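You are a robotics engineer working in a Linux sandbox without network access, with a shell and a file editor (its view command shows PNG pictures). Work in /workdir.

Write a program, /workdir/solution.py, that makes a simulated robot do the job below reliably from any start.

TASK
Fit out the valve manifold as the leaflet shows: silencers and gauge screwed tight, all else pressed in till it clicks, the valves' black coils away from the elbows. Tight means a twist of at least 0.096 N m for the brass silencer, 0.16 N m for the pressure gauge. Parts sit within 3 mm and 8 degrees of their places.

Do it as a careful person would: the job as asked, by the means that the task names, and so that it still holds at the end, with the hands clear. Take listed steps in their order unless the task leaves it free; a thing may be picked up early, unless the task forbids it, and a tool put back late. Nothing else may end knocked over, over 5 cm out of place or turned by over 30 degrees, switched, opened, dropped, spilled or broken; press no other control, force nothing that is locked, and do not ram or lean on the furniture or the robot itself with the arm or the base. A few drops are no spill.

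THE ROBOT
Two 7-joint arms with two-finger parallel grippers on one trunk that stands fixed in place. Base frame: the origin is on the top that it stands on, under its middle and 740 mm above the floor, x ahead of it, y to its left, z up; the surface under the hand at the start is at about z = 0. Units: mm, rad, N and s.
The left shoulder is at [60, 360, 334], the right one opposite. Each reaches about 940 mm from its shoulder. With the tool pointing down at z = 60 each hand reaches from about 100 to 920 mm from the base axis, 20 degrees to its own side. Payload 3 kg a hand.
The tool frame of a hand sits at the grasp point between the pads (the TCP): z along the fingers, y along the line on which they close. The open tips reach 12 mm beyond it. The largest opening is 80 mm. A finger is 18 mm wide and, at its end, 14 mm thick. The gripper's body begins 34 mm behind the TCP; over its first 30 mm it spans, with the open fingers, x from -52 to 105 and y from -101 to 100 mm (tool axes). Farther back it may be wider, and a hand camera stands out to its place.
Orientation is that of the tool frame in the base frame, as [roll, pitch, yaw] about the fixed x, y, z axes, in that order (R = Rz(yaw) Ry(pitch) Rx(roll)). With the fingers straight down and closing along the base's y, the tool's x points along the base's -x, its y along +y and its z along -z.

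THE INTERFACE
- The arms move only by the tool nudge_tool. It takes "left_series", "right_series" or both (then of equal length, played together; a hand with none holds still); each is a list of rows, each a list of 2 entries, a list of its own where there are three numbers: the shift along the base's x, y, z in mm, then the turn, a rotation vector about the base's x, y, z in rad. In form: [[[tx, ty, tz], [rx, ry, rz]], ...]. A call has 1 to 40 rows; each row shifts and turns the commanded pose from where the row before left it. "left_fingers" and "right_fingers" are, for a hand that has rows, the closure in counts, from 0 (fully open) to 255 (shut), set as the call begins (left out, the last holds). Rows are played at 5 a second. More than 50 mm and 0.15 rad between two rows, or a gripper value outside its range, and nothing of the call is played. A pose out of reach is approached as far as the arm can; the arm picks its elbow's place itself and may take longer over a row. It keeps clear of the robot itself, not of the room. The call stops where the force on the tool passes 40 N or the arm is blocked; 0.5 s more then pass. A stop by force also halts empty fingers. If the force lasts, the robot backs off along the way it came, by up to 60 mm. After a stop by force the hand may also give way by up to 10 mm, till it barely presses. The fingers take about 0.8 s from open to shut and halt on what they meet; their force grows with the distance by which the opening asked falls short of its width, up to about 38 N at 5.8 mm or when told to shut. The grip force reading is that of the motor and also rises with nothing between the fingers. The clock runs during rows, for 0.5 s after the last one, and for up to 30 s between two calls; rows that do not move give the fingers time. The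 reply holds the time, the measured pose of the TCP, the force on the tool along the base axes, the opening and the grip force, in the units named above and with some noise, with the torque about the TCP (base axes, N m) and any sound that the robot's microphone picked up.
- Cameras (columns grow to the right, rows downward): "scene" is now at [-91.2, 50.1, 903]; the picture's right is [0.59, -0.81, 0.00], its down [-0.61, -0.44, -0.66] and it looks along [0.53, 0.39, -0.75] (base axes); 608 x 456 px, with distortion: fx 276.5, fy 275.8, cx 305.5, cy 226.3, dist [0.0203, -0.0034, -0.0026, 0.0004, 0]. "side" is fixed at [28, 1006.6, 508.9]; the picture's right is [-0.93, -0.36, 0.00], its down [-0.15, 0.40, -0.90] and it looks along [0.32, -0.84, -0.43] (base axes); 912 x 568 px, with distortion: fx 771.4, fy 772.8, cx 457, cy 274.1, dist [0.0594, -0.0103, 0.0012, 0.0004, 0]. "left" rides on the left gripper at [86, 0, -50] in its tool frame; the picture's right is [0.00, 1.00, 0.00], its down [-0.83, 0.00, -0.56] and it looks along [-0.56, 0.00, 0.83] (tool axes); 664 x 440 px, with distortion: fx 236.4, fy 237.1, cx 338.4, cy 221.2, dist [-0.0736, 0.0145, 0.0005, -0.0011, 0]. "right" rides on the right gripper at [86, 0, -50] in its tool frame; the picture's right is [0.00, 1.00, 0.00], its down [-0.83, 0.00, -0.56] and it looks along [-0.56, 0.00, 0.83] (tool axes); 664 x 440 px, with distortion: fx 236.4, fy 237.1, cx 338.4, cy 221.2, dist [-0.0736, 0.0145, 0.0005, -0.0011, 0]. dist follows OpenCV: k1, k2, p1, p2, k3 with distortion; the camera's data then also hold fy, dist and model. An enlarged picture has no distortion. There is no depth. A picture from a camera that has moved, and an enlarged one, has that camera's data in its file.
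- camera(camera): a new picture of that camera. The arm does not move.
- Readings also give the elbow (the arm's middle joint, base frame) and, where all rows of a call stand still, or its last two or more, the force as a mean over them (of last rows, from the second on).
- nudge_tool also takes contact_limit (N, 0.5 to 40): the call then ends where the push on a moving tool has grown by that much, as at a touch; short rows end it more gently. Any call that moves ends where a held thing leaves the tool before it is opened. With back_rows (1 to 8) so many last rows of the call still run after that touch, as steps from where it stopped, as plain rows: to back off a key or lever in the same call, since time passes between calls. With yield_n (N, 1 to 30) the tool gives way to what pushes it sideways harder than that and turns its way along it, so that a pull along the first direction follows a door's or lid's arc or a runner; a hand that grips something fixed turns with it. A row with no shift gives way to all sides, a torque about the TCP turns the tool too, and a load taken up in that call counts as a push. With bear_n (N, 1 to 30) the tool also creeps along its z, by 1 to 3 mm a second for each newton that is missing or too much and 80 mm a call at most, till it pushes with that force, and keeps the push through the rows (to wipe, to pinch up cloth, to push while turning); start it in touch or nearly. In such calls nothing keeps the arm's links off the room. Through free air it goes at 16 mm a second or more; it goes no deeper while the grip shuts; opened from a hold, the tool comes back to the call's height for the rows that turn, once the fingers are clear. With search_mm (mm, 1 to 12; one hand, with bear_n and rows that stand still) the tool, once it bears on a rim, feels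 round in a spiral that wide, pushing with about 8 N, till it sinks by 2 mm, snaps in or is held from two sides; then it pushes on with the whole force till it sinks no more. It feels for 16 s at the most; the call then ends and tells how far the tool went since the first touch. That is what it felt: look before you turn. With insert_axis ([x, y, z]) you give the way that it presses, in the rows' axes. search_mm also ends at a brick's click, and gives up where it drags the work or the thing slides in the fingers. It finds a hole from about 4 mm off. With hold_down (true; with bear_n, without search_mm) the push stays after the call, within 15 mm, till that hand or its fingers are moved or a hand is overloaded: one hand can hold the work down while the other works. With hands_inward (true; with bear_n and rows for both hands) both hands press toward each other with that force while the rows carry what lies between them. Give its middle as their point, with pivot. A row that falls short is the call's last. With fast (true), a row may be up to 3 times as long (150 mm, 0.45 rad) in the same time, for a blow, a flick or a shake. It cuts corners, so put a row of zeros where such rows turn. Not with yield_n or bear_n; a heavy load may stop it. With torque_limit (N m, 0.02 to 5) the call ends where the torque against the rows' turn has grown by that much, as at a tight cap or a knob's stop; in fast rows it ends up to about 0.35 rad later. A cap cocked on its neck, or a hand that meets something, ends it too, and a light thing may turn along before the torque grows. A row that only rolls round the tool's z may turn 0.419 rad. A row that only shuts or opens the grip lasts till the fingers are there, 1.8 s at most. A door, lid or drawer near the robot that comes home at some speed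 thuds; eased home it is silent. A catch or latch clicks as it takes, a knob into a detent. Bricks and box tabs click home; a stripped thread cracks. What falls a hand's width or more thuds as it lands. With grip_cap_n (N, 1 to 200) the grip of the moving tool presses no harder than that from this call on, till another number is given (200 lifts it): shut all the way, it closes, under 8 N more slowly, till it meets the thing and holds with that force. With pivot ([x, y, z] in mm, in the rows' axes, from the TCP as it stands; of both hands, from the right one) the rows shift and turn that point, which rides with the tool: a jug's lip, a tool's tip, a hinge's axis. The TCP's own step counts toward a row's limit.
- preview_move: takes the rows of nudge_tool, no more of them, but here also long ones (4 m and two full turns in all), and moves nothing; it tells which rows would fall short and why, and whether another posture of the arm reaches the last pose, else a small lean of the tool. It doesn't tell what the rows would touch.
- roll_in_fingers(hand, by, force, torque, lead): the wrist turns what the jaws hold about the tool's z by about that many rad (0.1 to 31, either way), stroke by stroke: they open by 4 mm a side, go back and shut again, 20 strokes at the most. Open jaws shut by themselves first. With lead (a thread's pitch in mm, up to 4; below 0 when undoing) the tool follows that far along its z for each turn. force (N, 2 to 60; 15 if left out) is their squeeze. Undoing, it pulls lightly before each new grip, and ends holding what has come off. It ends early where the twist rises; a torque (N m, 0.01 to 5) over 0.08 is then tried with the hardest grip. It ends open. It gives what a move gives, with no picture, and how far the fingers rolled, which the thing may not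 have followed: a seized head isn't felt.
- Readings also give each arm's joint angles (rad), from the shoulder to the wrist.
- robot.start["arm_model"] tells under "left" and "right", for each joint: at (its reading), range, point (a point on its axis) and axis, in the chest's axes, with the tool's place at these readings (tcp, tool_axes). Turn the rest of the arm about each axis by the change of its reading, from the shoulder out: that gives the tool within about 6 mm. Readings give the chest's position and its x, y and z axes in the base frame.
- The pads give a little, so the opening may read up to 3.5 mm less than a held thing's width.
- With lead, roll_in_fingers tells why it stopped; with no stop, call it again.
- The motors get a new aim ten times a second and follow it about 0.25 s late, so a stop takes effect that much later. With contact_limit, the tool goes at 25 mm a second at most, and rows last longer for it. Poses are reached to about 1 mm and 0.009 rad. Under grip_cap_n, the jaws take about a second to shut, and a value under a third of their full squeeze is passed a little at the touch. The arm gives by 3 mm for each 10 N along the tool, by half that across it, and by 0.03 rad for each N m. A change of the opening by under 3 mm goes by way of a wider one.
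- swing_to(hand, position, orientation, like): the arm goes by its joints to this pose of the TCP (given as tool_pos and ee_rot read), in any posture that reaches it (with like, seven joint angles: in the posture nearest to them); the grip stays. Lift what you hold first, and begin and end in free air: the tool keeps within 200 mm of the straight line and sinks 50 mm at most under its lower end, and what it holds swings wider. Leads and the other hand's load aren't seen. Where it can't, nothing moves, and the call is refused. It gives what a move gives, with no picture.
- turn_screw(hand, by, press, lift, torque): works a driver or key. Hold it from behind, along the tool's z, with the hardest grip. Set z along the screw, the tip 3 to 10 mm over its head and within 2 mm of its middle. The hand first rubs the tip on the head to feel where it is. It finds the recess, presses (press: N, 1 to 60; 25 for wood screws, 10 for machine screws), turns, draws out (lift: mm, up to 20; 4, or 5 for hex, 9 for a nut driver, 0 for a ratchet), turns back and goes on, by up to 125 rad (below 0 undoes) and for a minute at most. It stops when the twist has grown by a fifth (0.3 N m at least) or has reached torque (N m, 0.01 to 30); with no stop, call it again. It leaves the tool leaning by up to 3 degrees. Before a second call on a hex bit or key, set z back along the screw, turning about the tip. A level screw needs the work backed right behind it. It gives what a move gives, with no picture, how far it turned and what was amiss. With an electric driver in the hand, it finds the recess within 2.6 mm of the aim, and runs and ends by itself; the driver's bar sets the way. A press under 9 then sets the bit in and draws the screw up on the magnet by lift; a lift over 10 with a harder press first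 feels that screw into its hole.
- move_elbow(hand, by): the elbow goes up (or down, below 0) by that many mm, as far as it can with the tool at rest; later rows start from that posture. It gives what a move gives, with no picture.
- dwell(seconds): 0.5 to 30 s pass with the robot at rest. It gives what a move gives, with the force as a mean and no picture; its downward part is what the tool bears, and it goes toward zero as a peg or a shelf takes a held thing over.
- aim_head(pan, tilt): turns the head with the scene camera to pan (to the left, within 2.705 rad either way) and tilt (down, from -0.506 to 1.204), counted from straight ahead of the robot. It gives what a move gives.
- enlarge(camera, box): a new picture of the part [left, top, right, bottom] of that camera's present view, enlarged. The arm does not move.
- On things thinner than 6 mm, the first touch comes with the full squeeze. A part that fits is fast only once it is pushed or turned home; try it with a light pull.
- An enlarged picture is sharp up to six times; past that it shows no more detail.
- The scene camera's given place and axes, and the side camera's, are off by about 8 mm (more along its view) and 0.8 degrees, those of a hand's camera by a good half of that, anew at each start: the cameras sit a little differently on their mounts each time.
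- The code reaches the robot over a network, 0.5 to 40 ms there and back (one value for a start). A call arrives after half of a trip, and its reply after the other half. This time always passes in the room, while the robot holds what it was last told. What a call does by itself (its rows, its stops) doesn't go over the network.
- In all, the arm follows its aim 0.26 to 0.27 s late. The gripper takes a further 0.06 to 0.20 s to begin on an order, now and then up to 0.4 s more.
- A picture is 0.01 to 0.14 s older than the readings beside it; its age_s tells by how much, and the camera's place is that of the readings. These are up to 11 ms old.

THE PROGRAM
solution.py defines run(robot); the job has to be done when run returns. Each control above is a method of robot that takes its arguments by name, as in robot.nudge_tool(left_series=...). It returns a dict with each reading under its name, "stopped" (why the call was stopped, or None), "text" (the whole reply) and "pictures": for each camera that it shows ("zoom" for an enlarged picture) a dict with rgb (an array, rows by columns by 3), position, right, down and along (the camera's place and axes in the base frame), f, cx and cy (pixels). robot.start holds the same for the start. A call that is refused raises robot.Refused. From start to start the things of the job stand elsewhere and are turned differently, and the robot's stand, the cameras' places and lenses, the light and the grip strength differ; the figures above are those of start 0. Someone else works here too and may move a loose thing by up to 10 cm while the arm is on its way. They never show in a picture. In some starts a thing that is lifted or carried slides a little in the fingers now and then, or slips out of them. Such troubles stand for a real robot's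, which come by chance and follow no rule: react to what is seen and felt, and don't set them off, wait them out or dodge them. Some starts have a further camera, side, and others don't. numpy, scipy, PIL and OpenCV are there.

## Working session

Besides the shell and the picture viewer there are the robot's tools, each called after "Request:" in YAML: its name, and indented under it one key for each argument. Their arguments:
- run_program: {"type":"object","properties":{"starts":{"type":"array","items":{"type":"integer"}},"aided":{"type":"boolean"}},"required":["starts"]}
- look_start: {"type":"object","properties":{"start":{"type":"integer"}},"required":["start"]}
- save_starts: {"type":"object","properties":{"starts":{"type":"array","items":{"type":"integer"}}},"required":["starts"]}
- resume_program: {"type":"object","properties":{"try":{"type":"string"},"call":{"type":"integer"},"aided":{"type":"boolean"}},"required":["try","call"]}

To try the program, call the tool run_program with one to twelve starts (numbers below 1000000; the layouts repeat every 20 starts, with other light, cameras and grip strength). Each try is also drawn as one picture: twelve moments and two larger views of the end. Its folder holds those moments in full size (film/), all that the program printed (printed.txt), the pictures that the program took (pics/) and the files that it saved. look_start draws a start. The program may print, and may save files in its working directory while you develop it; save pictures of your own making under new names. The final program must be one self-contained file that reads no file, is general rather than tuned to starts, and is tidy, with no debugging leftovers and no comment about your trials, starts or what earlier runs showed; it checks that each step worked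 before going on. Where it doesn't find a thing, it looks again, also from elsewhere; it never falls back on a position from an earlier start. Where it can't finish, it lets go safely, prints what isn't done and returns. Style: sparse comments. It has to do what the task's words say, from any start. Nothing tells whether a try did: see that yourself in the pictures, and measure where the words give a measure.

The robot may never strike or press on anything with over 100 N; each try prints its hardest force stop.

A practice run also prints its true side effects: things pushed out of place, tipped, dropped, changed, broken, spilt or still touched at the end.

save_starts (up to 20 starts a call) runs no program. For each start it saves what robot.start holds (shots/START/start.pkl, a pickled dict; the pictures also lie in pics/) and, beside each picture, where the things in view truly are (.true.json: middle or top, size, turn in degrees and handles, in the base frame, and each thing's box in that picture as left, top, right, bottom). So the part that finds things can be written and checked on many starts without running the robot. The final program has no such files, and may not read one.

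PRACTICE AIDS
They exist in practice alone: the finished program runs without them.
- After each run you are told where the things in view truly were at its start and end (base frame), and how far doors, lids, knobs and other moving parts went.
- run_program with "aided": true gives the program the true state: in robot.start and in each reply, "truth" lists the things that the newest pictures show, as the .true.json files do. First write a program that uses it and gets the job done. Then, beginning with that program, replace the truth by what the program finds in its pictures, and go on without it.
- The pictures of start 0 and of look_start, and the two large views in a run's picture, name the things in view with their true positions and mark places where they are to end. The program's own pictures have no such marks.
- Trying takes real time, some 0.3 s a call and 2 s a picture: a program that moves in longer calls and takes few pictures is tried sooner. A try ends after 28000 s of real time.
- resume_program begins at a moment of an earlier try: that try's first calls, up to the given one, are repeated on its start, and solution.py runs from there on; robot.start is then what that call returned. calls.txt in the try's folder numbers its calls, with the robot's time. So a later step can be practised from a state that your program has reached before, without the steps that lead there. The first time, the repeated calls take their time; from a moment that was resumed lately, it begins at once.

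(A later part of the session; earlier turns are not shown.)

```bash
cd /workdir && cat src/h_plan.py
```

```text
# ---------------------------------------------------------------- ways to take a part, pass it on and put it in

# A grip is the tool's pose in the part's frame, with the width between the pads.
Grip = collections.namedtuple("Grip", "pose width")
# A path leads from free air to the work.
Visit = collections.namedtuple("Visit", "cost hand grip opening path", defaults=(None,) * 4)
NO_WAY = Visit(np.inf)


def first(option):
    return option[0]


def cheapest(options):
    return min(options, key=first)


def coaxial(grip):
    return tilt_of(grip.pose) < 4 and np.hypot(*grip.pose[:2, 3]) < 1.8


def tilt_of(poses):
    return np.degrees(np.arccos(np.clip(-poses[..., 2, 2], -1, 1)))


def drawn_back(T, by):
    return T @ pose(np.multiply.outer(by, -Z))


def off_the_bench(tools, width):
    """How far the hands at these poses must draw back for their tips to clear the bench."""
    lowest = tools[..., 2, 3] - np.abs(tools[..., 2, :3]) @ [9, width / 2 + 19, 12]
    return np.maximum(1.6 - lowest, 0) / np.abs(tools[..., 2, 2])


def grips(kind, T, steepest):
    """The grips that take a part at T from above, each with a cost."""
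    up = T[2, :3]
    level = np.degrees(np.arctan2(*(up if abs(up[2]) < 0.99 else T[0, :3])[1::-1]))
    found = []
    for axis, low, high, extra in kind.holds:
        middle, size = np.add(low, high) / 2, np.subtract(high, low)
        if axis is None:
            yaws = [level + a for a in range(0, 360, 15)] + [0, 180] * (kind.repeat == 360)
            frames, width = [turn(Z, yaw) for yaw in yaws], size[0]
            contacts = middle + np.outer(np.arange(0.5, size[2]) - size[2] / 2, Z)
        else:
            frames = [np.array([np.roll(axis, 1), way, np.cross(np.roll(axis, 1), way)]).T for way in (axis, -axis)]
            width = size @ axis
            contacts = middle + np.array(list(itertools.product(*(
                np.arange(1, s, 2) - s / 2 if across else [0] for s, across in zip(size, axis == 0)))))
        for R in (frame @ turn(Y, angle) for frame in frames for angle in range(0, 360, 15)):
            if -up @ R[:, 2] < np.cos(np.radians(steepest)) or abs(up @ R[:, 1]) > 0.55:
                continue
            x, _, z = ((contacts - middle) @ R).T
            steps = np.arange(-5, 6) * (2.5 if axis is None else 6)
            tcp = np.array(list(itertools.product(steps[np.abs(steps) < np.abs(x).max() + 6], [0], z.min() - 12
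                                                  + np.array([4.3, 5.5, 7, 9, 11, 14, 17, 20, 24]))))
            tcp[:, 2] -= off_the_bench(T @ pose(middle + tcp @ R.T, R), width)
            tcp = np.unique(tcp.round(2), axis=0)
            dx, dz = x - tcp[:, :1], z - tcp[:, 2:]
            pads = (np.abs(dx) < 9) & (dz > -6) & (dz < 12)
            count = np.maximum(pads.sum(1), 1)
            span = count if axis is None else 2 * np.sqrt(count)
            off = np.abs((dx * pads).sum(1)) / count, np.abs(((dz - 3) * pads).sum(1)) / count
            points = (kind.surface - middle) @ R
            wide = points[np.abs(points[:, 1]) > width / 2 + 0.3] - tcp[:, None]
            free = ~((np.abs(wide[..., 0]) < 10.5) & (wide[..., 2] < 13.5)).any(1) & (points[:, 2].min() - tcp[:, 2] > -30)
            places = middle + tcp @ R.T
            costs = (extra + 2.5 * np.maximum(1 - span / 15, 0) + 0.12 * off[0] + 0.08 * off[1]
                     + 0.04 * np.abs((places - kind.middle) @ R[:, 0]) * (axis is not None))
            for k in np.flatnonzero(free & (span > (5.5 if axis is None else 9)) & (off[0] < 5.8) & (off[1] < 5.5)):
                found.append((costs[k], Grip(pose(places[k], R), width)))
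    return found


def rough_grips(kind, T):
    """Grips from any side, for tight places; the part may turn as the fingers close on it."""
    found = []
    for yaw, pitch in itertools.product(range(0, 360, 5), range(-50, 51, 5)):
        R = T[:3, :3].T @ pointing_down(yaw) @ turn(Y, pitch)
        points = (kind.surface - kind.middle) @ R
        for along in kind.radius / 4.5 * np.arange(-2, 3):
            strip = points[np.abs(points[:, 0] - along) < 10.5] - along * X
            tcp = np.array([[along, 0, strip[:, 2].min(initial=0) + depth] for depth in (-3, 3)])
            for z in set((tcp[:, 2] - off_the_bench(T @ pose(kind.middle + tcp @ R.T, R), 0)).round(2)):
                between = strip[strip[:, 2] < z + 13.5]
                if len(between) < 30 or points[:, 2].min() < z - 30:
                    continue
                low, high = between[:, 1].min(), between[:, 1].max()
                touched = np.array([between[np.abs(between[:, 1] - y) < 1].mean(0)[::2] for y in (low, high)])
                if 7 < high - low < 66 and touched[:, 1].max() < z + 9.5:
                    cost = (np.linalg.norm(touched[0] - touched[1]) + np.abs(touched[:, 0]).max() + abs(along) / 3) / 4
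                    place = kind.middle + R @ [along, (low + high) / 2, z]
                    found.append((cost, Grip(pose(place, R), 2 * np.ceil((high - low) / 2))))
    return found


def top_side(kind, grip):
    """The direction in a part that is best put on top, given how it is held."""
    back = -grip.pose[:3, 2]
    if abs(back[2]) > 0.66:
        return Z * np.sign(back[2])
    if kind.repeat < 360:
        return unit(back * [1, 1, 0])
    return Y * np.sign(back[1]) if abs(back[1]) > 0.66 else back


@functools.lru_cache(maxsize=None)
def hand_points(opening):
    return (box_skin(fingers(opening), 3).astype(np.float32),
            np.vstack([box_skin(PALM[[0, 1, 3, 4]], 8), box_skin(PALM[[2, 5, 6, 7]], 16)]).astype(np.float32))


def hands_gap(A, width, B, opening, spacing):
    """The least distance between a hand at A and one that comes straight up to any of the poses B."""
    stations = drawn_back((inverse(A) @ B)[..., None, :, :], np.array([0, 12, 35])).astype(np.float32)
    points = hand_skin(round(opening), spacing) if spacing else box_skin(fingers(opening)[::3], 9)
    return box_distance(apply(stations, points), np.vstack([PALM, fingers(width)]) if spacing else fingers(width)).min(-1)


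def pass_gap(held, taken, spacing):
    """The least distance between the hands while one takes over and the other draws back."""
    return np.minimum(hands_gap(held.pose, held.width, taken.pose, taken.width + 9, spacing),
                      hands_gap(taken.pose, taken.width, held.pose, held.width + 9, spacing))


class Planner:
    """Plans for one part among all the rest. The parts that are given as gone are only supposed to be so."""

    def __init__(self, world, part, hole=None, gone=()):
        self.world, self.rig, self.part, self.kind, self.hole = world, world.rig, part, part.kind, hole
        self.heights = world.base.plus(world.things([part, *gone]))
        self.maps = {by: self.heights.widened(by) for by in (2, 3, 5, 9)}
        self.efforts = {}

    def tightness(self, poses, opening):
        """A cost for how near a hand at each of the poses is to things; infinite where it would touch."""
        tips, palm = hand_points(round(opening * 2) / 2)
        poses, costs = poses.astype(np.float32), np.zeros(len(poses))
        for points, grades in ((tips[::7], [(2, 1.3, np.inf)]), (palm, [(5, 2, np.inf), (9, 5, 1.5)]),
                               (tips, [(2, 1.3, np.inf), (3, 1.3, 1.5), (5, 1.3, 1)])):
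            open_still = np.isfinite(costs)
            placed = apply(poses[open_still], points)
            for by, above, cost in grades:
                costs[open_still] += np.where(self.maps[by].headroom(placed) < above, cost, 0)
        return costs

    def openings(self, poses, widths, margins):
        """For each pose the least cost, and the opening that has it."""
        costs = np.full((len(margins), len(poses)), np.inf)
        for (k, (margin, cost)), width in itertools.product(enumerate(margins), set(widths)):
            which = (widths == width) & (costs.min(0) > cost)
            costs[k, which] = cost + self.tightness(poses[which], width + margin)
        return costs.min(0), widths + np.array(margins)[costs.argmin(0), 0]

    def visit(self, cost, hand, grip, opening, T, loaded):
        """How a hand gets to T, coming down in the plane of its pads."""
        above = shifted(T, 35 * unit(Z - T[2, 1] * T[:3, 1] * (not loaded)))
        load = apply(inverse(grip.pose), self.kind.skin[:None if loaded else 0])
        path = [shifted(above, max(self.rig.too_low(above, opening, load), 12) * Z), above, T]
        key = hand, loaded, (T[:3, :3] * 12).round().astype(int).tobytes(), (T[:3, 3] // 25).tobytes()
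        if key not in self.efforts:
            self.efforts[key] = self.rig.reach(hand, path)[0]
        return Visit(cost + 0.6 * self.efforts[key], hand, grip, opening, path)

    # ---- taking

    def picks(self, rough):
        """Grips with room for the fingers, each with its cost and opening, the cheapest first."""
        options = rough_grips(self.kind, self.part.pose) if rough else grips(self.kind, self.part.pose, 47)
        costs, found = zip(*options or [(np.inf, Grip(np.eye(4), 0))])
        poses = self.part.pose @ np.array([grip.pose for grip in found])
        tight, openings = self.openings(poses, np.array([grip.width for grip in found]), ((13, 0), (8, 0.5), (5, 1.8)))
        costs = costs + tight + 0.03 * tilt_of(poses) + 4 * np.abs(poses[:, 2, 1])
        chosen, counts = [], collections.Counter()
        for k in np.argsort(costs)[:np.isfinite(costs).sum()]:
            T, key = poses[k], poses[k, :3, :3].round(1).tobytes()
            if abs(T[2, 1]) > 0.05:
                stations = shifted(T, np.outer([8, 18, 35], unit(Z - T[2, 1] * T[:3, 1])))
                if np.isinf(self.tightness(stations, openings[k])).any():
                    continue
            counts[key] += 1
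            if counts[key] <= (2 if rough or self.part.pose[2, 2] > 0.9 else 12):
                chosen.append((costs[k], found[k], openings[k]))
        return chosen

    def plan(self, onward, rough=False):
        """The best way to take the part, given the cost of going on from each hand and grip."""
        best, least = NO_WAY, np.inf
        for cost, grip, opening in self.picks(rough)[:250]:
            if cost + 0.8 * least > best.cost:
                break
            for hand in HANDS:
                visit = self.visit(cost, hand, grip, opening, self.part.pose @ grip.pose, False)
                if visit.cost < best.cost:
                    total = visit.cost + onward(hand, grip)
                    least = min(least, total - cost)
                    best = cheapest([best, visit._replace(cost=total)])
        return best

    # ---- putting in

    def screwing(self):
        """The grip for screwing the part in, at every yaw."""
        body = self.kind.corners[0]
        return [Grip(pose((body[:, 2].max() - 7) * Z, pointing_down(yaw)), 2 * body[:, 0].max())
                for yaw in range(0, 360, 15)]

    def room_at_hole(self):
        """Whether the part has room in its hole, and the fingers all round one that is screwed in."""
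        seat, turns = self.world.seat(self.hole), self.screwing()
        if self.heights.under(apply(seat, self.kind.surface)).max() > PLATE_HEIGHT + 2:
            return False
        tips = apply(seat @ np.array([grip.pose for grip in turns]), hand_points(turns[0].width + 9)[0])
        return not self.kind.torque or self.maps[2].headroom(tips).min() > 1.3

    def seats(self, grip):
        """The grips that are as good as a given one at the hole, each with its cost and the opening to let go."""
        turned = grip.pose[None]
        if self.kind.repeat < 360:
            yaw = np.degrees(np.arctan2(grip.pose[1, 1], grip.pose[0, 1]))
            turned = pose(R=np.array([turn(Z, a - yaw) for a in range(0, 360, 30)])) @ grip.pose
        costs, openings = self.openings(self.world.seat(self.hole) @ turned, np.full(len(turned), grip.width),
                                        ((9, 0), (4.5, 0.5)))
        costs += 0.04 * tilt_of(grip.pose) + 4 * (self.kind.torque > 0 and not coaxial(grip))
        return [(costs[k], Grip(turned[k], grip.width), openings[k])
                for k in np.argsort(costs)[:np.isfinite(costs).sum()]]

    def seating(self, hand, grip):
        """How a hand puts the part into its hole."""
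        best = NO_WAY
        for cost, turned, opening in self.seats(grip) if tilt_of(grip.pose) < 33 else []:
            if cost + 0.3 < best.cost:
                T = self.world.seat(self.hole) @ turned.pose
                best = cheapest([best, self.visit(cost, hand, turned, opening, T, True)])
        return best

    def takings(self):
        """The grips with which there is room to put the part in: their costs with and without the seat's."""
        found, counts = [], collections.Counter()
        for cost, grip in sorted(grips(self.kind, self.world.seat(self.hole), 32), key=first):
            if self.kind.repeat == 360 or grip.pose[1, 1] > 0.999:
                key = grip.pose[:3, :3].round(1).tobytes()
                counts[key] += 1
                if counts[key] <= 20:
                    found += [(cost + more, cost, grip) for more, _, _ in self.seats(grip)[:1]]
        return sorted(found, key=first)

    def passing(self, hand, held):
        """The grip with which the other hand takes the part over, and the cost of that and of putting it in."""
        options = self.takings
        if self.kind.repeat < 360:
            yaw = np.degrees(np.arctan2(held.pose[1, 1], held.pose[0, 1]))
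            options = [(rank, cost, Grip(pose(R=turn(Z, yaw + a)) @ grip.pose, grip.width))
                       for rank, cost, grip in options[:25] for a in range(0, 360, 30)]
        options = [option for option in options if option[2].pose[:3, 2] @ held.pose[:3, 2] < 0.4]
        gaps = np.zeros(len(options))
        for width in {grip.width for _, _, grip in options}:
            which = [k for k, option in enumerate(options) if option[2].width == width]
            gaps[which] = pass_gap(held, Grip(np.array([options[k][2].pose for k in which]), width), 0)
        ranked = sorted(((rank + 0.4 * max(5 - free, 0), cost + 0.4 * max(5 - free, 0), grip)
                         for (rank, cost, grip), free in zip(options, gaps) if free > 2.2), key=first)
        best = NO_WAY
        for rank, cost, grip in ranked[:30]:
            if rank + 4 < best.cost and pass_gap(held, grip, 20) > 2.2 and pass_gap(held, grip, 4) > 2.2:
                best = cheapest([best, Visit(3 + cost + self.seating(OTHER[hand], grip).cost, OTHER[hand], grip)])
        return best

    def meeting(self, giver, held, taken):
        """Where the hands meet: the giver's visit and the taker's."""
        taker = OTHER[giver]
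        left, right = (grip.pose for grip in ((held, taken) if giver == "left" else (taken, held)))
        across = unit(right[:3, 2] - left[:3, 2])
        up = -left[:3, 2] - right[:3, 2] + 0.05 * left[:3, 0]
        ahead = unit(np.cross(across, up))
        square = np.array([ahead, across, np.cross(ahead, across)])
        options = []
        for x, y, z, yaw, pitch in itertools.product((330, 400), (-60, 60), (150, 220), (0, 35, -35), range(0, 360, 30)):
            R = turn(Z, yaw) @ turn(Y, pitch) @ square
            T = pose([x, y, z] - R @ self.kind.middle, R)
            tilts = tilt_of(T @ np.array([held.pose, taken.pose]))
            if tilts.max() < 100:
                options.append((z / 80 + abs(yaw) / 70 + tilts.sum() / 90 + RNG.random() * 0.5, T))
        best, load = (NO_WAY, NO_WAY), apply(inverse(held.pose), self.kind.skin)
        for cost, T in sorted(options, key=first):
            give, take = drawn_back(T @ held.pose, np.array([0, 35, 70])), drawn_back(T @ taken.pose, np.array([70, 35, 0]))
            if cost + 1.5 > best[0].cost:
                break
            if self.rig.too_low(give[0], held.width, load) > -5 or self.rig.too_low(take[-1], taken.width + 9) > -5:
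                continue
            effort, q = self.rig.reach(giver, give)
            if cost + effort < best[0].cost:
                more = self.rig.reach(taker, take, q, hands_meet=True)[0]
                if cost + effort + more < best[0].cost:
                    best = (Visit(cost + effort + more, giver, held, held.width + 9, give),
                            Visit(more, taker, taken, taken.width + 9, take))
        return best

    def fastening(self):
        """How a hand gets at the part in its hole: round it to screw it in, or shut on its top to press it."""
        if self.kind.torque:
            options = [(grip, grip.width + 10) for grip in self.screwing()]
        else:
            body = self.kind.corners[0]
            top = np.r_[body.mean(0)[:2], body[:, 2].max() + 12]
            options = [(Grip(pose(top, pointing_down(yaw)), 0), 0) for yaw in (0, 180)]
        upright = pose(self.part.pose[:3, 3], self.world.plate[:3, :3])
        return cheapest([self.visit(self.tightness(upright @ grip.pose[None], opening)[0] + 2 * self.part.tries[hand],
                                    hand, grip, opening, upright @ grip.pose, False)
                         for grip, opening in options for hand in HANDS])

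    # ---- putting down

    def putting(self, hand, grip, up):
        """How a hand puts the part down, with its direction up on top, on a bare spot that both hands reach."""
        stance = Rotation.align_vectors([Z], [up])[0].as_matrix()
        tips = apply(pose(R=stance) @ grip.pose, hand_points(round(grip.width + 10))[0])
        z = max(-(self.kind.hull @ up).min(), 1.6 - tips[:, 2].min())
        best = NO_WAY
        for cost, spot in self.spots:
            if cost + 0.5 > best.cost:
                break
            turns = np.array([turn(Z, yaw) @ stance for yaw in range(0, 360, 30)])
            poses = pose(spot + z * Z - turns @ self.kind.middle * [1, 1, 0], turns) @ grip.pose
            for T, tight in zip(poses, self.tightness(poses, grip.width + 10)):
                if cost + tight < best.cost:
                    best = cheapest([best, self.visit(cost + tight, hand, grip, grip.width + 10, T, True)])
        return best

    def spots(self):
        free = ndimage.distance_transform_edt((self.heights.grid < 1) & (self.world.bare.grid > 0))[::10, ::10]
        places = np.dstack([*np.indices(free.shape) * 10 + Heights.CORNER[:, None, None], np.zeros(free.shape)])
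        costs = np.where(free > self.kind.radius + 3, np.maximum(65 - free, 0) / 10, np.inf)
        for arm in self.rig.arms.values():
            costs += np.maximum(np.abs(np.linalg.norm((places - arm.shoulder)[..., :2], axis=2) - 510) - 200, 0) / 30
        costs += np.maximum(110 - np.linalg.norm(places - self.world.site - 100 * Y * np.clip(
            (places[..., 1:2] - self.world.site[1]) / 100, -1, 1), axis=2), 0) / 15
        found = []
        while len(found) < 5 and np.isfinite(costs.min()):
            spot = places.reshape(-1, 3)[costs.argmin()]
            found.append((costs.min(), spot))
            costs[np.linalg.norm(places - spot, axis=2) < 45] = np.inf
        return found

    # ---- all together

    @property
    def detour(self):
        """The cost of putting the part down and taking it anew."""
        return 11 + 6 * self.part.moves

    def onward(self, hand, grip):
        """The cost of getting the part into its hole from a grip, by the best of the three ways."""
        cost = self.seating(hand, grip).cost
        if cost > 6:
            cost = min(cost, self.passing(hand, grip).cost)
        return min(cost, self.detour)

    def fetching(self):
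        """The best way to take the part, for its hole or, without one, to put it aside; and whether it is rough."""
        if self.hole is None:
            exact = self.plan(lambda *_: self.detour)
        elif self.room_at_hole() and self.takings:
            exact = self.plan(self.onward)
        else:
            return NO_WAY, False
        rough = self.plan(lambda *_: self.detour + 2, True) if exact.cost > self.detour + 5 else NO_WAY
        return (rough, True) if rough.cost < exact.cost else (exact, False)
```

```bash
cd /workdir && cat src/a_geo.py src/b_arm.py src/c_rig.py
```

```text
"""Fits out the valve manifold in the leaflet's order.

The hand cameras are calibrated on the manifold's holes and the parts are found by fitting solid
models to the pictures. A part that lies is set upright by passing it from hand to hand.
"""
import collections
import contextlib
import functools
import itertools
import warnings

import cv2
import numpy as np
from scipy import ndimage
from scipy.optimize import least_squares
from scipy.sparse.csgraph import dijkstra
from scipy.spatial import ConvexHull, cKDTree
from scipy.spatial.transform import Rotation

HANDS = ("left", "right")
OTHER = {"left": "right", "right": "left"}
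X, Y, Z = np.eye(3)
RNG = np.random.default_rng(1)
warnings.filterwarnings("ignore", "Gimbal lock")


class Trouble(Exception):
    """A step did not work; the caller may try again."""


class Hopeless(Exception):
    """The job cannot be finished."""


# ---------------------------------------------------------------- geometry

def unit(v):
    v = np.asarray(v, float)
    return v / np.maximum(np.linalg.norm(v, axis=-1, keepdims=True), 1e-12)


def turn(axis, degrees):
    return Rotation.from_rotvec(unit(axis) * np.radians(degrees)).as_matrix()


def rotvec(R):
    return Rotation.from_matrix(R).as_rotvec()


def pose(p=(0, 0, 0), R=np.eye(3)):
    p, R = np.asarray(p, float), np.asarray(R, float)
    T = np.zeros(np.broadcast_shapes(p.shape[:-1], R.shape[:-2]) + (4, 4))
    T[..., :3, :3], T[..., :3, 3], T[..., 3, 3] = R, p, 1
    return T


def inverse(T):
    R = np.swapaxes(T[..., :3, :3], -1, -2)
    return pose(-(R @ T[..., :3, 3:])[..., 0], R)


def apply(T, points):
    return points @ np.swapaxes(T[..., :3, :3], -1, -2) + T[..., None, :3, 3]


def shifted(T, by):
    return pose(T[..., :3, 3] + by, T[..., :3, :3])


def stepped(T, step):
    """T shifted by step[:3] and turned about its own origin by step[3:], both in base axes."""
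    return pose(T[:3, 3] + step[..., :3], Rotation.from_rotvec(step[..., 3:]).as_matrix() @ T[:3, :3])


def difference(A, B):
    return np.r_[B[:3, 3] - A[:3, 3], rotvec(B[:3, :3] @ A[:3, :3].T)]


def gap(A, B):
    """Distance in mm and angle in degrees between two poses."""
    d = difference(A, B)
    return np.linalg.norm(d[:3]), np.degrees(np.linalg.norm(d[3:]))


def pointing_down(yaw):
    return turn(Z, yaw) @ np.diag([-1.0, 1, -1])


def direction(azimuth, tilt):
    return turn(Z, azimuth) @ turn(Y, tilt) @ Z


def angle_about(axis, a, b):
    return np.arctan2(np.cross(a, b) @ axis, (a * b).sum(-1) - (a @ axis) * (b @ axis))


def two_turns(u, v, a, b):
    """The angles about u and, before that, about v, square to it, that take each a to b; with their rows."""
    square = (a * a).sum(1) - (b @ u) ** 2 - (a @ v) ** 2
    k = np.flatnonzero(square > 0)
    side = np.r_[np.sqrt(square[k]), -np.sqrt(square[k])]
    k = np.r_[k, k]
    between = np.c_[b[k] @ u, a[k] @ v, side] @ [u, v, np.cross(u, v)]
    return k, angle_about(u, between, b[k]), angle_about(v, a[k], between)


def distances(a, b):
    """Between all points of a (..., n, 3) and of b (..., m, 3)."""
    squares = (a * a).sum(-1)[..., None] + (b * b).sum(-1)[..., None, :] - 2 * a @ np.swapaxes(b, -1, -2)
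    return np.sqrt(np.maximum(squares, 0))


def box_distance(points, boxes):
    """Least signed distance of points (..., n, 3) to axis-parallel boxes (m, 2, 3)."""
    least = np.full(points.shape[:-2], np.inf)
    if points.shape[-2] == 0:
        return least
    for low, high in np.asarray(boxes, points.dtype):
        d = np.maximum(low - points, points - high)
        out = np.maximum(d, 0)
        deepest = np.maximum(np.maximum(d[..., 0], d[..., 1]), d[..., 2])
        d = np.sqrt(np.einsum("...k,...k", out, out)) + np.minimum(deepest, 0)
        least = np.minimum(least, d.min(-1))
    return least


def box_skin(boxes, spacing):
    skins = []
    for low, high in np.asarray(boxes, float):
        axes = [np.linspace(a, b, int(np.ceil((b - a) / spacing)) + 1) for a, b in zip(low, high)]
        grid = np.stack(np.meshgrid(*axes), -1).reshape(-1, 3)
        skins.append(grid[((grid == low) | (grid == high)).any(1)])
    return np.vstack(skins)


# ---------------------------------------------------------------- the robot's own shape and reach

CAMERA = pose([86, 0, -50], np.array([[0, 1, 0], [-0.8269, 0, -0.5624], [-0.5624, 0, 0.8269]]).T)
PALM = np.array([[[-21, -97, -60], [21, 97, -34]],
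                 [[-14, -103, -100], [14, 103, -38]],
                 [[-29, -92, -105], [29, 92, -60]],
                 [[-53, -18, -85], [-20, 18, -43]],
                 [[67, -17, -92], [117, 17, -44]],
                 [[20, -10, -112], [86, 10, -60]],
                 [[-45, -45, -165], [45, 45, -105]],
                 [[-36, -92, -148], [36, 90, -105]]], float)
PALM_SKIN = box_skin(PALM, 25)

# Spheres that cover the right arm with all joints at zero: link, centre from the shoulder, radius.
SPHERES = np.array([
    (0, 0, 0, -300, 78), (0, 0, 0, -250, 74), (0, 0, 0, -200, 66), (0, 0, 0, -155, 62),
    (1, 0, 0, -110, 64), (1, 0, -25, -60, 62), (1, 0, 25, -60, 62), (1, 0, -68, 0, 60), (1, 0, 68, 0, 60),
    (1, 0, 0, 0, 60), (2, 0, 0, 100, 70), (2, 0, 0, 190, 62),
    (3, 20, 0, 260, 70), (3, 82, -52, 316, 62), (3, 82, 52, 316, 62),
    (4, 0, 0, 400, 70), (4, 0, 0, 480, 62), (5, 0, 20, 530, 60),
    (5, 0, 75, 580, 45), (5, 0, 80, 640, 42), (5, 0, 70, 700, 56),
    (6, 0, 0, 700, 54), (6, -45, 0, 700, 50), (6, -88, 0, 655, 48), (6, -88, 0, 720, 48)], float)
LINK, RADIUS = SPHERES[:, 0].astype(int), SPHERES[:, 4]


def fingers(opening):
    h = opening / 2
    one = np.array([[[-9, h, -6], [9, h + 14.5, 12]],
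                    [[-10.7, h + 8, -14], [10.7, h + 22, -6]],
                    [[-10.7, h + 9, -34], [10.7, h + 27, -14]]])
    other = one.copy()
    other[:, :, 1] = -one[:, ::-1, 1]
    return np.vstack([one, other])


@functools.lru_cache(maxsize=None)
def hand_skin(opening, spacing):
    """Points all over a hand, more widely spaced farther from the fingers."""
    parts = (fingers(opening), 1), (PALM[[0, 1, 3, 4]], 2), (PALM[[2, 5, 6, 7]], 5)
    return np.vstack([box_skin(boxes, min(spacing * k, 20)) for boxes, k in parts]).astype(np.float32)


class Arm:
    """Seven joints: the first three meet in the shoulder, the fifth and sixth in the wrist."""

    def __init__(self, model, chest):
        self.at = np.array(model["at"])
        self.low, self.high = np.array(model["range"]).T
        self.points = np.array(model["point"]) + chest
        self.axes = unit(model["axis"])
        self.tool = pose(np.array(model["tcp"]) + chest,
                         Rotation.from_matrix(np.array(model["tool_axes"]).T).as_matrix())
        self.shoulder, self.wrist = (
            self.points[j] + self.axes[j] * ((self.points[j + 1] - self.points[j]) @ self.axes[j]) for j in (0, 4))
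        stretched = inverse(self.links(np.zeros((1, 7)))[0, LINK])
        mirror = [1, -np.sign(self.shoulder[1]), 1]
        self.centres = apply(stretched, (SPHERES[:, 1:4] * mirror + self.shoulder)[:, None])

    def joint(self, j, change):
        cross, change = np.cross(np.eye(3), self.axes[j]), change[:, None, None]
        R = np.eye(3) + np.sin(change) * cross + (1 - np.cos(change)) * (cross @ cross)
        return pose(self.points[j] - R @ self.points[j], R)

    def links(self, q):
        frames = [np.broadcast_to(np.eye(4), (len(q), 4, 4))]
        for j in range(7):
            frames.append(frames[-1] @ self.joint(j, q[:, j] - self.at[j]))
        return np.stack(frames, 1)

    def tcp(self, q):
        return self.links(np.atleast_2d(q))[:, 7] @ self.tool

    def body(self, q):
        """Sphere centres and tool poses for joint angles (n, 7)."""
        frames = self.links(q)
        return apply(frames[:, LINK], self.centres)[:, :, 0], frames[:, 7] @ self.tool

    def slack(self, q):
        return np.minimum(q - self.low, self.high - q)

    def awkwardness(self, q):
        tight = np.maximum(0.45 - self.slack(q), 0)
        straight = np.maximum(0.9 - q[..., 3], 0)
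        return 0.8 * q[..., 2] ** 2 + 10 * ((tight ** 2).sum(-1) + straight ** 2) + 0.25 * np.abs(q[..., 4])

    def solve(self, T, last):
        """All postures for tool poses T with the last joint's angles: the pose's index and the joints."""
        def moved(U, point):
            return apply(U, point[None])[:, 0]

        forearm = T @ inverse(self.tool) @ self.joint(6, self.at[6] - last)
        upper, lower = np.cross(self.axes[3], [self.shoulder, self.wrist] - self.points[3])
        span = ((moved(forearm, self.wrist) - self.shoulder) ** 2).sum(1)
        cosine = (upper @ upper + lower @ lower - span) / 2 / np.linalg.norm(upper) / np.linalg.norm(lower)
        index = np.flatnonzero(np.abs(cosine) < 1)
        folded = angle_about(self.axes[3], lower, upper)
        elbow = folded - np.sign(folded) * np.arccos(cosine[index])
        k, q5, q6 = two_turns(self.axes[4], self.axes[5], moved(inverse(forearm[index]), self.shoulder) - self.wrist,
                              moved(self.joint(3, -elbow), self.shoulder) - self.wrist)
        index, rest = index[k], np.c_[elbow[k], q5, q6]
        R = (forearm[index] @ inverse(self.joint(3, elbow[k]) @ self.joint(4, q5) @ self.joint(5, q6)))[:, :3, :3]
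        k, q1, q2 = two_turns(self.axes[0], self.axes[1], np.tile(self.axes[2], (len(R), 1)), R @ self.axes[2])
        left = np.swapaxes((self.joint(0, q1) @ self.joint(1, q2))[:, :3, :3], 1, 2) @ R[k]
        q3 = angle_about(self.axes[2], self.axes[1], left @ self.axes[1])
        q = np.c_[q1, q2, q3, rest[k], last[index[k]] - self.at[6]] + self.at
        start = (self.low + self.high) / 2 - np.pi
        q = (q - start) % (2 * np.pi) + start
        good = self.slack(q).min(1) > 0.05
        return index[k][good], q[good]

    def postures(self, T):
        last = np.linspace(self.low[6] + 0.1, self.high[6] - 0.1, 56)
        index, q = self.solve(np.repeat(T, len(last), 0), np.tile(last, len(T)))
        return index // len(last), q

    def follow(self, T, q):
        """For tool poses T, the postures nearest to the postures q; NaN where there is none."""
        changes = np.linspace(-0.3, 0.3, 7)
        index, found = self.solve(np.repeat(T, len(changes), 0), (q[:, 6:] + changes).ravel())
        index //= len(changes)
        way = np.linalg.norm(found - q[index], axis=1)
        order = np.argsort(-way)
        order = order[way[order] < 1.2]
        nearest = np.full(q.shape, np.nan)
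        nearest[index[order]] = found[order]
        return nearest

    def self_clearance(self, centres, tools):
        near, far = LINK <= 2, LINK >= 5
        outer = np.concatenate([apply(tools, PALM_SKIN), centres[:, far]], 1)
        radii = np.r_[np.zeros(len(PALM_SKIN)), RADIUS[far]]
        return (distances(centres[:, near], outer) - RADIUS[near, None] - radii).min((1, 2))

class View:
    """An enlarged picture of a hand camera."""

    def __init__(self, picture, hand, rig):
        self.rgb, self.hand, self.tool, self.mounts = picture["rgb"], hand, rig.tool(hand), rig.mounts
        self.hands = [(rig.opening(h), rig.tool(h)) for h in HANDS]
        self.f, self.centre = picture["f"], np.array([picture["cx"], picture["cy"]])
        self.size = np.array(self.rgb.shape[1::-1])

    @property
    def pose(self):
        return self.tool @ self.mounts[self.hand]

    def smooth(self):
        return cv2.GaussianBlur(self.rgb.astype(np.float32), (0, 0), 0.8)

    def scale(self, point):
        """Pixels to the millimetre at a point."""
        return self.f / max((point - self.pose[:3, 3]) @ self.pose[:3, 2], 1)

    def project(self, points, T=None):
        T = self.pose if T is None else T
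        local = (points - T[:3, 3]) @ T[:3, :3]
        return local[..., :2] / np.maximum(local[..., 2:], 1) * self.f + self.centre

    def rays(self, pixels, T=None):
        T = self.pose if T is None else T
        flat = (pixels - self.centre) / self.f
        return flat @ T[:3, :2].T + T[:3, 2]

    def on_plane(self, pixels, z, T=None):
        T = self.pose if T is None else T
        rays = self.rays(pixels, T)
        return T[:3, 3] + rays * (z - T[2, 3]) / np.minimum(rays[..., 2:], -1e-3)

    def shows(self, pixels, border=0):
        return ((pixels >= border) & (pixels <= self.size - 1 - border)).all(-1)


class Rig:
    """The robot with its readings, its pictures and its ways round what stands on the bench."""

    MAST = np.linspace([20, 0, 0], [-100, 0, 900], 12)
    SIDE_WALL = -505

    def __init__(self, robot):
        self.robot, self.state = robot, robot.start
        chest = np.array(robot.start["chest position"])
        self.arms = {h: Arm(robot.start["arm_model"][h], chest) for h in HANDS}
        self.mounts = {h: CAMERA for h in HANDS}
        self.loads = {h: np.zeros((0, 3)) for h in HANDS}
        self.aims = {h: self.tool(h) for h in HANDS}
        self.furniture, self.floor, self.parked, self.clicked = None, None, {}, False

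    def call(self, name, **arguments):
        try:
            reply = getattr(self.robot, name)(**arguments)
        except self.robot.Refused as refusal:
            raise Trouble(f"{name} was refused: {refusal}") from refusal
        TRUTH[0] = reply.get("truth")  # DEV
        NOTE(name, arguments, reply)  # DEV
        if "left_tool_pos" in reply:
            self.state = reply
        self.clicked |= any(word in str(reply.get("heard")) for word in ("snap", "click"))
        return reply

    def tool(self, hand):
        return pose(self.state[hand + "_tool_pos"],
                    Rotation.from_euler("xyz", self.state[hand + "_ee_rot"]).as_matrix())

    def joints(self, hand):
        return np.array(self.state[hand + "_joint angles"])

    def opening(self, hand):
        return self.state[hand + "_opening"]

    def force(self, hand):
        return np.array(self.state[hand + "_contact_force"])

    # ---- room for the arms

    def clearance(self, hand, q, other_q=None, at_work=False, hands_meet=False):
        """Free millimetres round the arm, beyond the margins, for each of the postures q.

        The things near a hand that is at work, and a hand that it meets, are checked more finely elsewhere.
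        """
        arm = self.arms[hand]
        centres, tools = arm.body(q)
        points = apply(tools, np.vstack([hand_skin(round(self.opening(hand)), 20), self.loads[hand]]))
        balls, radii = centres[:, LINK >= 2], RADIUS[LINK >= 2]
        other_q = self.joints(OTHER[hand]) if other_q is None else other_q
        others, other_tool = (a[0] for a in self.arms[OTHER[hand]].body(other_q[None]))
        others, other_radii = np.vstack([others, self.MAST]), np.r_[RADIUS, np.full(len(self.MAST), 70)]
        other_hand = np.vstack([PALM, fingers(self.opening(OTHER[hand])), [[[-35, -35, -20], [35, 35, 45]]]])
        local = inverse(other_tool)
        gaps = [arm.self_clearance(centres, tools) - 24,
                (balls[..., 2] - radii).min(1) - 75,
                (balls[..., 1] - radii).min(1) - self.SIDE_WALL,
                (self.furniture.query(balls, distance_upper_bound=150)[0] - radii).min(1) - (3 if at_work else 15),
                (distances(balls, others) - radii[:, None] - other_radii).min((1, 2)) - 22,
                (distances(points, others) - other_radii).min((1, 2)) - 26,
                (box_distance(apply(local, balls)[:, :, None], other_hand) - radii).min(1) - 26]
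        if not at_work:
            gaps.append(self.floor.headroom(points) - 10)
        if not hands_meet:
            gaps.append(box_distance(apply(local, points), other_hand) - 15)
        GAPS[:] = gaps  # DEV
        return np.min(gaps, 0)

    def too_low(self, T, opening, load=np.zeros((0, 3))):
        """By how much a hand at T is under the height from which it can travel."""
        return 12 - self.floor.headroom(apply(T, np.vstack([hand_skin(round(opening), 20), load])))

    def route(self, hand, goal):
        """Postures that lead to the goal through free air."""
        arm, start = self.arms[hand], self.joints(hand)
        ends = np.minimum(self.clearance(hand, np.array([start, goal])) - 2, 0)

        def passable(a, b):
            q = np.linspace(a, b, int(np.abs(b - a).max() / 0.035) + 3)
            away = np.abs(q[:, None] - [start, goal]).max(2)
            need = np.minimum(ends + 150 * away, 8).min(1)
            return all((self.clearance(hand, q[k::4]) >= need[k::4]).all() for k in (2, 0, 1, 3)
                       if len(q) > k)

        if passable(start, goal):
            return [goal]
        lifts = [(q, up * Z + out * unit((arm.tcp(q)[0, :3, 3] - arm.shoulder) * [1, 1, 0]))
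                 for q in (start, goal) for up, out in ((40, 0), (100, 0), (200, 0), (20, 70), (80, 120))]
        q = arm.follow(np.array([shifted(arm.tcp(q)[0], by) for q, by in lifts]), np.array([q for q, _ in lifts]))
        q = np.vstack([start, q[np.isfinite(q[:, 0])]])
        nodes, known = np.vstack([start, goal, q[self.clearance(hand, q) > 5]]), {}
        for spread in (0.2, 0.35, 0.5, 0.7):
            q = start + RNG.random((60, 1)) * (goal - start) + RNG.normal(0, spread, (60, 7))
            q[:, 1] -= RNG.random(60) * 0.4
            q = np.clip(q, arm.low + 0.22, arm.high - 0.22)
            nodes = np.vstack([nodes, q[self.clearance(hand, q) > 20][:25]])
            cost = np.linalg.norm(nodes[:, None] - nodes, axis=2) + 0.4
            for _ in range(60):
                for (i, j), free in known.items():
                    cost[i, j] = cost[j, i] = cost[i, j] if free else 0
                before = dijkstra(cost, indices=1, return_predecessors=True)[1]
                if before[0] < 0:
                    break
                path = [0]
                while path[-1] != 1:
                    path.append(before[path[-1]])
                for edge in zip(path, path[1:]):
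                    if edge not in known:
                        known[edge] = passable(*nodes[list(edge)])
                    if not known[edge]:
                        break
                else:
                    return list(nodes[path[1:]])
        raise Trouble("no free way for the arm")

    def travel(self, hand, goal, T=None):
        """Brings the arm to the posture goal, whose tool pose is T."""
        low = self.too_low(self.tool(hand), self.opening(hand), self.loads[hand])
        if low > 5:
            self.nudge(hand, min(low, 90) * Z)
        for q in self.route(hand, goal):
            aim = T if T is not None and np.allclose(q, goal) else self.arms[hand].tcp(q)[0]
            reply = self.call("swing_to", hand=hand, position=aim[:3, 3].tolist(), like=q.tolist(),
                              orientation=Rotation.from_matrix(aim[:3, :3]).as_euler("xyz").tolist())
            self.aims[hand] = self.tool(hand) if reply["stopped"] else aim
            dev = self.joints(hand) - q  # DEV
            if np.abs(dev).max() > 0.15: print("  swing dev", hand, q.round(2), dev.round(2))  # DEV
            if reply["stopped"]:
                raise Trouble(reply["stopped"])

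    def choose(self, hand, poses, costs=0, margin=5, **options):
        """The handiest free posture for one of the tool poses: its index and joint angles."""
        arm = self.arms[hand]
        index, q = arm.postures(poses)
        if len(q):
            cost = (arm.awkwardness(q) + 0.35 * np.linalg.norm(q - self.joints(hand), axis=1)
                    + np.broadcast_to(costs, len(poses))[index])
            order = np.argsort(cost)
            for batch in np.array_split(order, len(order) // 24 + 1):
                free = batch[self.clearance(hand, q[batch], **options) > margin]
                if len(free):
                    return index[free[0]], q[free[0]]
        raise Trouble("no free posture")

    def reach(self, hand, path, other_q=None, **options):
        """A posture from which the arm can follow a short path of tool poses: its cost and joint angles."""
        arm = self.arms[hand]
        other_q = self.parked[OTHER[hand]] if other_q is None else other_q
        q = arm.postures(path[0][None])[1][:, None]
        for T in path[1:]:
            q = q[np.isfinite(q[:, -1, 0])]
            if len(q):
                q = np.concatenate([q, arm.follow(np.tile(T, (len(q), 1, 1)), q[:, -1])[:, None]], 1)
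        q = q[(arm.slack(q) > 0.1).all((1, 2))]
        costs = arm.awkwardness(q).max(1) + 2 * np.maximum(np.abs(q[:, -1] - q[:, 0]).max(1) - 0.5, 0)
        order = np.argsort(costs)
        for batch in (order[:4], order[4::3]):
            if len(batch):
                free = self.clearance(hand, q[batch].reshape(-1, 7), other_q, at_work=True, **options)
                free = free.reshape(len(batch), -1).min(1)
                total = np.where(free > 1, costs[batch] + np.maximum(15 - free, 0) / 10, np.inf)
                if np.isfinite(total.min()):
                    return total.min(), q[batch[total.argmin()], 0]
        return np.inf, None

    def arrive(self, hand, path, **options):
        """Brings a hand to the beginning of a path, in a posture from which it can follow it."""
        q = self.reach(hand, path, self.joints(OTHER[hand]), **options)[1]
        if q is None:
            raise Trouble("the arm cannot get there")
        self.travel(hand, q, path[0])

    # ---- short straight moves

    def move(self, hand, T, speed=30, rest=0, **options):
        """Takes the tool straight to T at speed mm a row, and then rests for some rows."""
        step = difference(self.aims[hand], T)
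        n = int(np.ceil(max(np.linalg.norm(step[:3]) / speed, np.linalg.norm(step[3:]) / 0.12, 1e-6)))
        n = min(n, 40 - rest)
        rows = [(step / n).reshape(2, 3).tolist()] * n + [[[0, 0, 0], [0, 0, 0]]] * rest
        reply = self.call("nudge_tool", **{hand + "_series": rows}, **options)
        short = any("out of reach" in key for key in reply)
        self.aims[hand] = self.tool(hand) if reply["stopped"] or short or "bear_n" in options else T
        return reply

    def go(self, hand, T, **options):
        """A straight move that should meet nothing."""
        reply = self.move(hand, T, **options)
        if reply["stopped"] or gap(self.tool(hand), T)[0] > 4:
            raise Trouble(f"the hand did not get there: {reply['stopped']}")

    def set_fingers(self, hand, opening):
        self.nudge(hand, np.zeros(3), **{hand + "_fingers": int(np.clip(round(255 * (1 - opening / 80)), 0, 255))})

    def nudge(self, hand, by, **options):
        return self.move(hand, shifted(self.aims[hand], by), **options)

    def roll(self, hand, **options):
        reply = self.call("roll_in_fingers", hand=hand, **options)
        self.aims[hand] = self.tool(hand)
        return reply["stopped"]

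    # ---- pictures

    def picture(self, hand, point, width):
        """An enlarged picture that is about width mm wide round a point."""
        lens = self.robot.start["pictures"][hand]
        size = np.array(lens["rgb"].shape[1::-1])
        local = apply(inverse(self.tool(hand) @ self.mounts[hand]), np.array([point], float))[0]
        flat = local[:2] / local[2]
        r2 = flat @ flat
        middle = flat * (1 + lens["dist"][0] * r2 + lens["dist"][1] * r2 ** 2) * lens["f"]
        half = size / 2 * np.clip(width * lens["f"] / local[2] / size[0], 1 / 6, 1)
        middle = np.clip(middle + [lens["cx"], lens["cy"]], half, size - half)
        return self.enlarge(hand, np.r_[middle - half, middle + half])

    def enlarge(self, hand, box):
        box = np.round(box).astype(int).tolist()
        zoom = self.call("enlarge", camera=hand, box=box)["pictures"]["zoom"]
        view = View(zoom, hand, self)
        keep(view, TAG[0], q=[self.joints(h) for h in HANDS], time=self.state["time"], truth=TRUTH[0])  # DEV
        return view

    def look(self, hand, point, eyes, width, costs=0, askew=0):
        """A picture of a point from one of the eyes; askew puts the point that far off the camera's axis."""
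        turns = np.array([pointing_down(yaw) @ turn(Y, pitch) @ turn(X, roll)
                          for yaw in range(0, 360, 30) for pitch in (-25, 0, 25) for roll in (-25, 0, 25)])
        costs = np.repeat(np.broadcast_to(costs, len(eyes)), len(turns))
        eyes, turns = np.repeat(eyes, len(turns), 0), np.tile(turns, (len(eyes), 1, 1))
        sight = ((point - eyes)[:, None] @ turns @ CAMERA[:3, :3])[:, 0]
        across, below = np.degrees(np.arctan2(sight[:, :2].T, sight[:, 2]))
        good = (np.abs(across - askew) < 20) & (below > -26) & (below < 3)
        poses = pose(eyes - turns @ CAMERA[:3, 3], turns)[good]
        i, q = self.choose(hand, poses, (costs + 1.5 * (1 + turns[:, 2, 2]) + np.abs(across - askew) / 60)[good], 10)
        self.travel(hand, q, poses[i])
        return self.picture(hand, point, width)

    def sweep(self, hand, eye, region):
        """Up to four pictures of a region of the bench from about the eye."""
        tried = list(itertools.product((0, 60, 120), (0, 180, 30, -30, 90, -90), (30, 15)))
        turns = np.array([pointing_down(yaw) @ turn(Y, pitch) for _, yaw, pitch in tried])
        poses = pose(eye + np.outer([out for out, _, _ in tried], X) - turns @ CAMERA[:3, 3], turns)
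        costs = [out / 25 + 3 * abs(np.sin(np.radians(yaw))) + (pitch < 30) for out, yaw, pitch in tried]
        i, q = self.choose(hand, poses, costs, 10)
        self.travel(hand, q, poses[i])
        lens = self.robot.start["pictures"][hand]
        whole, views = View(lens, hand, self), []
        for corner in itertools.product((0.14, 0.49), (0.02, 0.36)):
            covered = whole.on_plane((corner + RNG.random((200, 2)) * 0.37) * whole.size, 0)
            if ((covered > region[0]) & (covered < region[1]))[:, :2].all(1).mean() > 0.2:
                views.append(self.enlarge(hand, np.r_[corner, np.add(corner, 0.37)] * np.tile(whole.size, 2)))
        return views

    def park(self, hand):
        """Takes an arm up and out of the other's way."""
        if hand not in self.parked:
            spot = [420, -280 if hand == "right" else 640, 400]
            self.parked[hand] = self.choose(hand, np.array([pose(spot, pointing_down(a)) for a in (0, 45, -45)]))[1]
        if gap(self.tool(hand), self.arms[hand].tcp(self.parked[hand])[0])[0] > 30:
            self.travel(hand, self.parked[hand])
```

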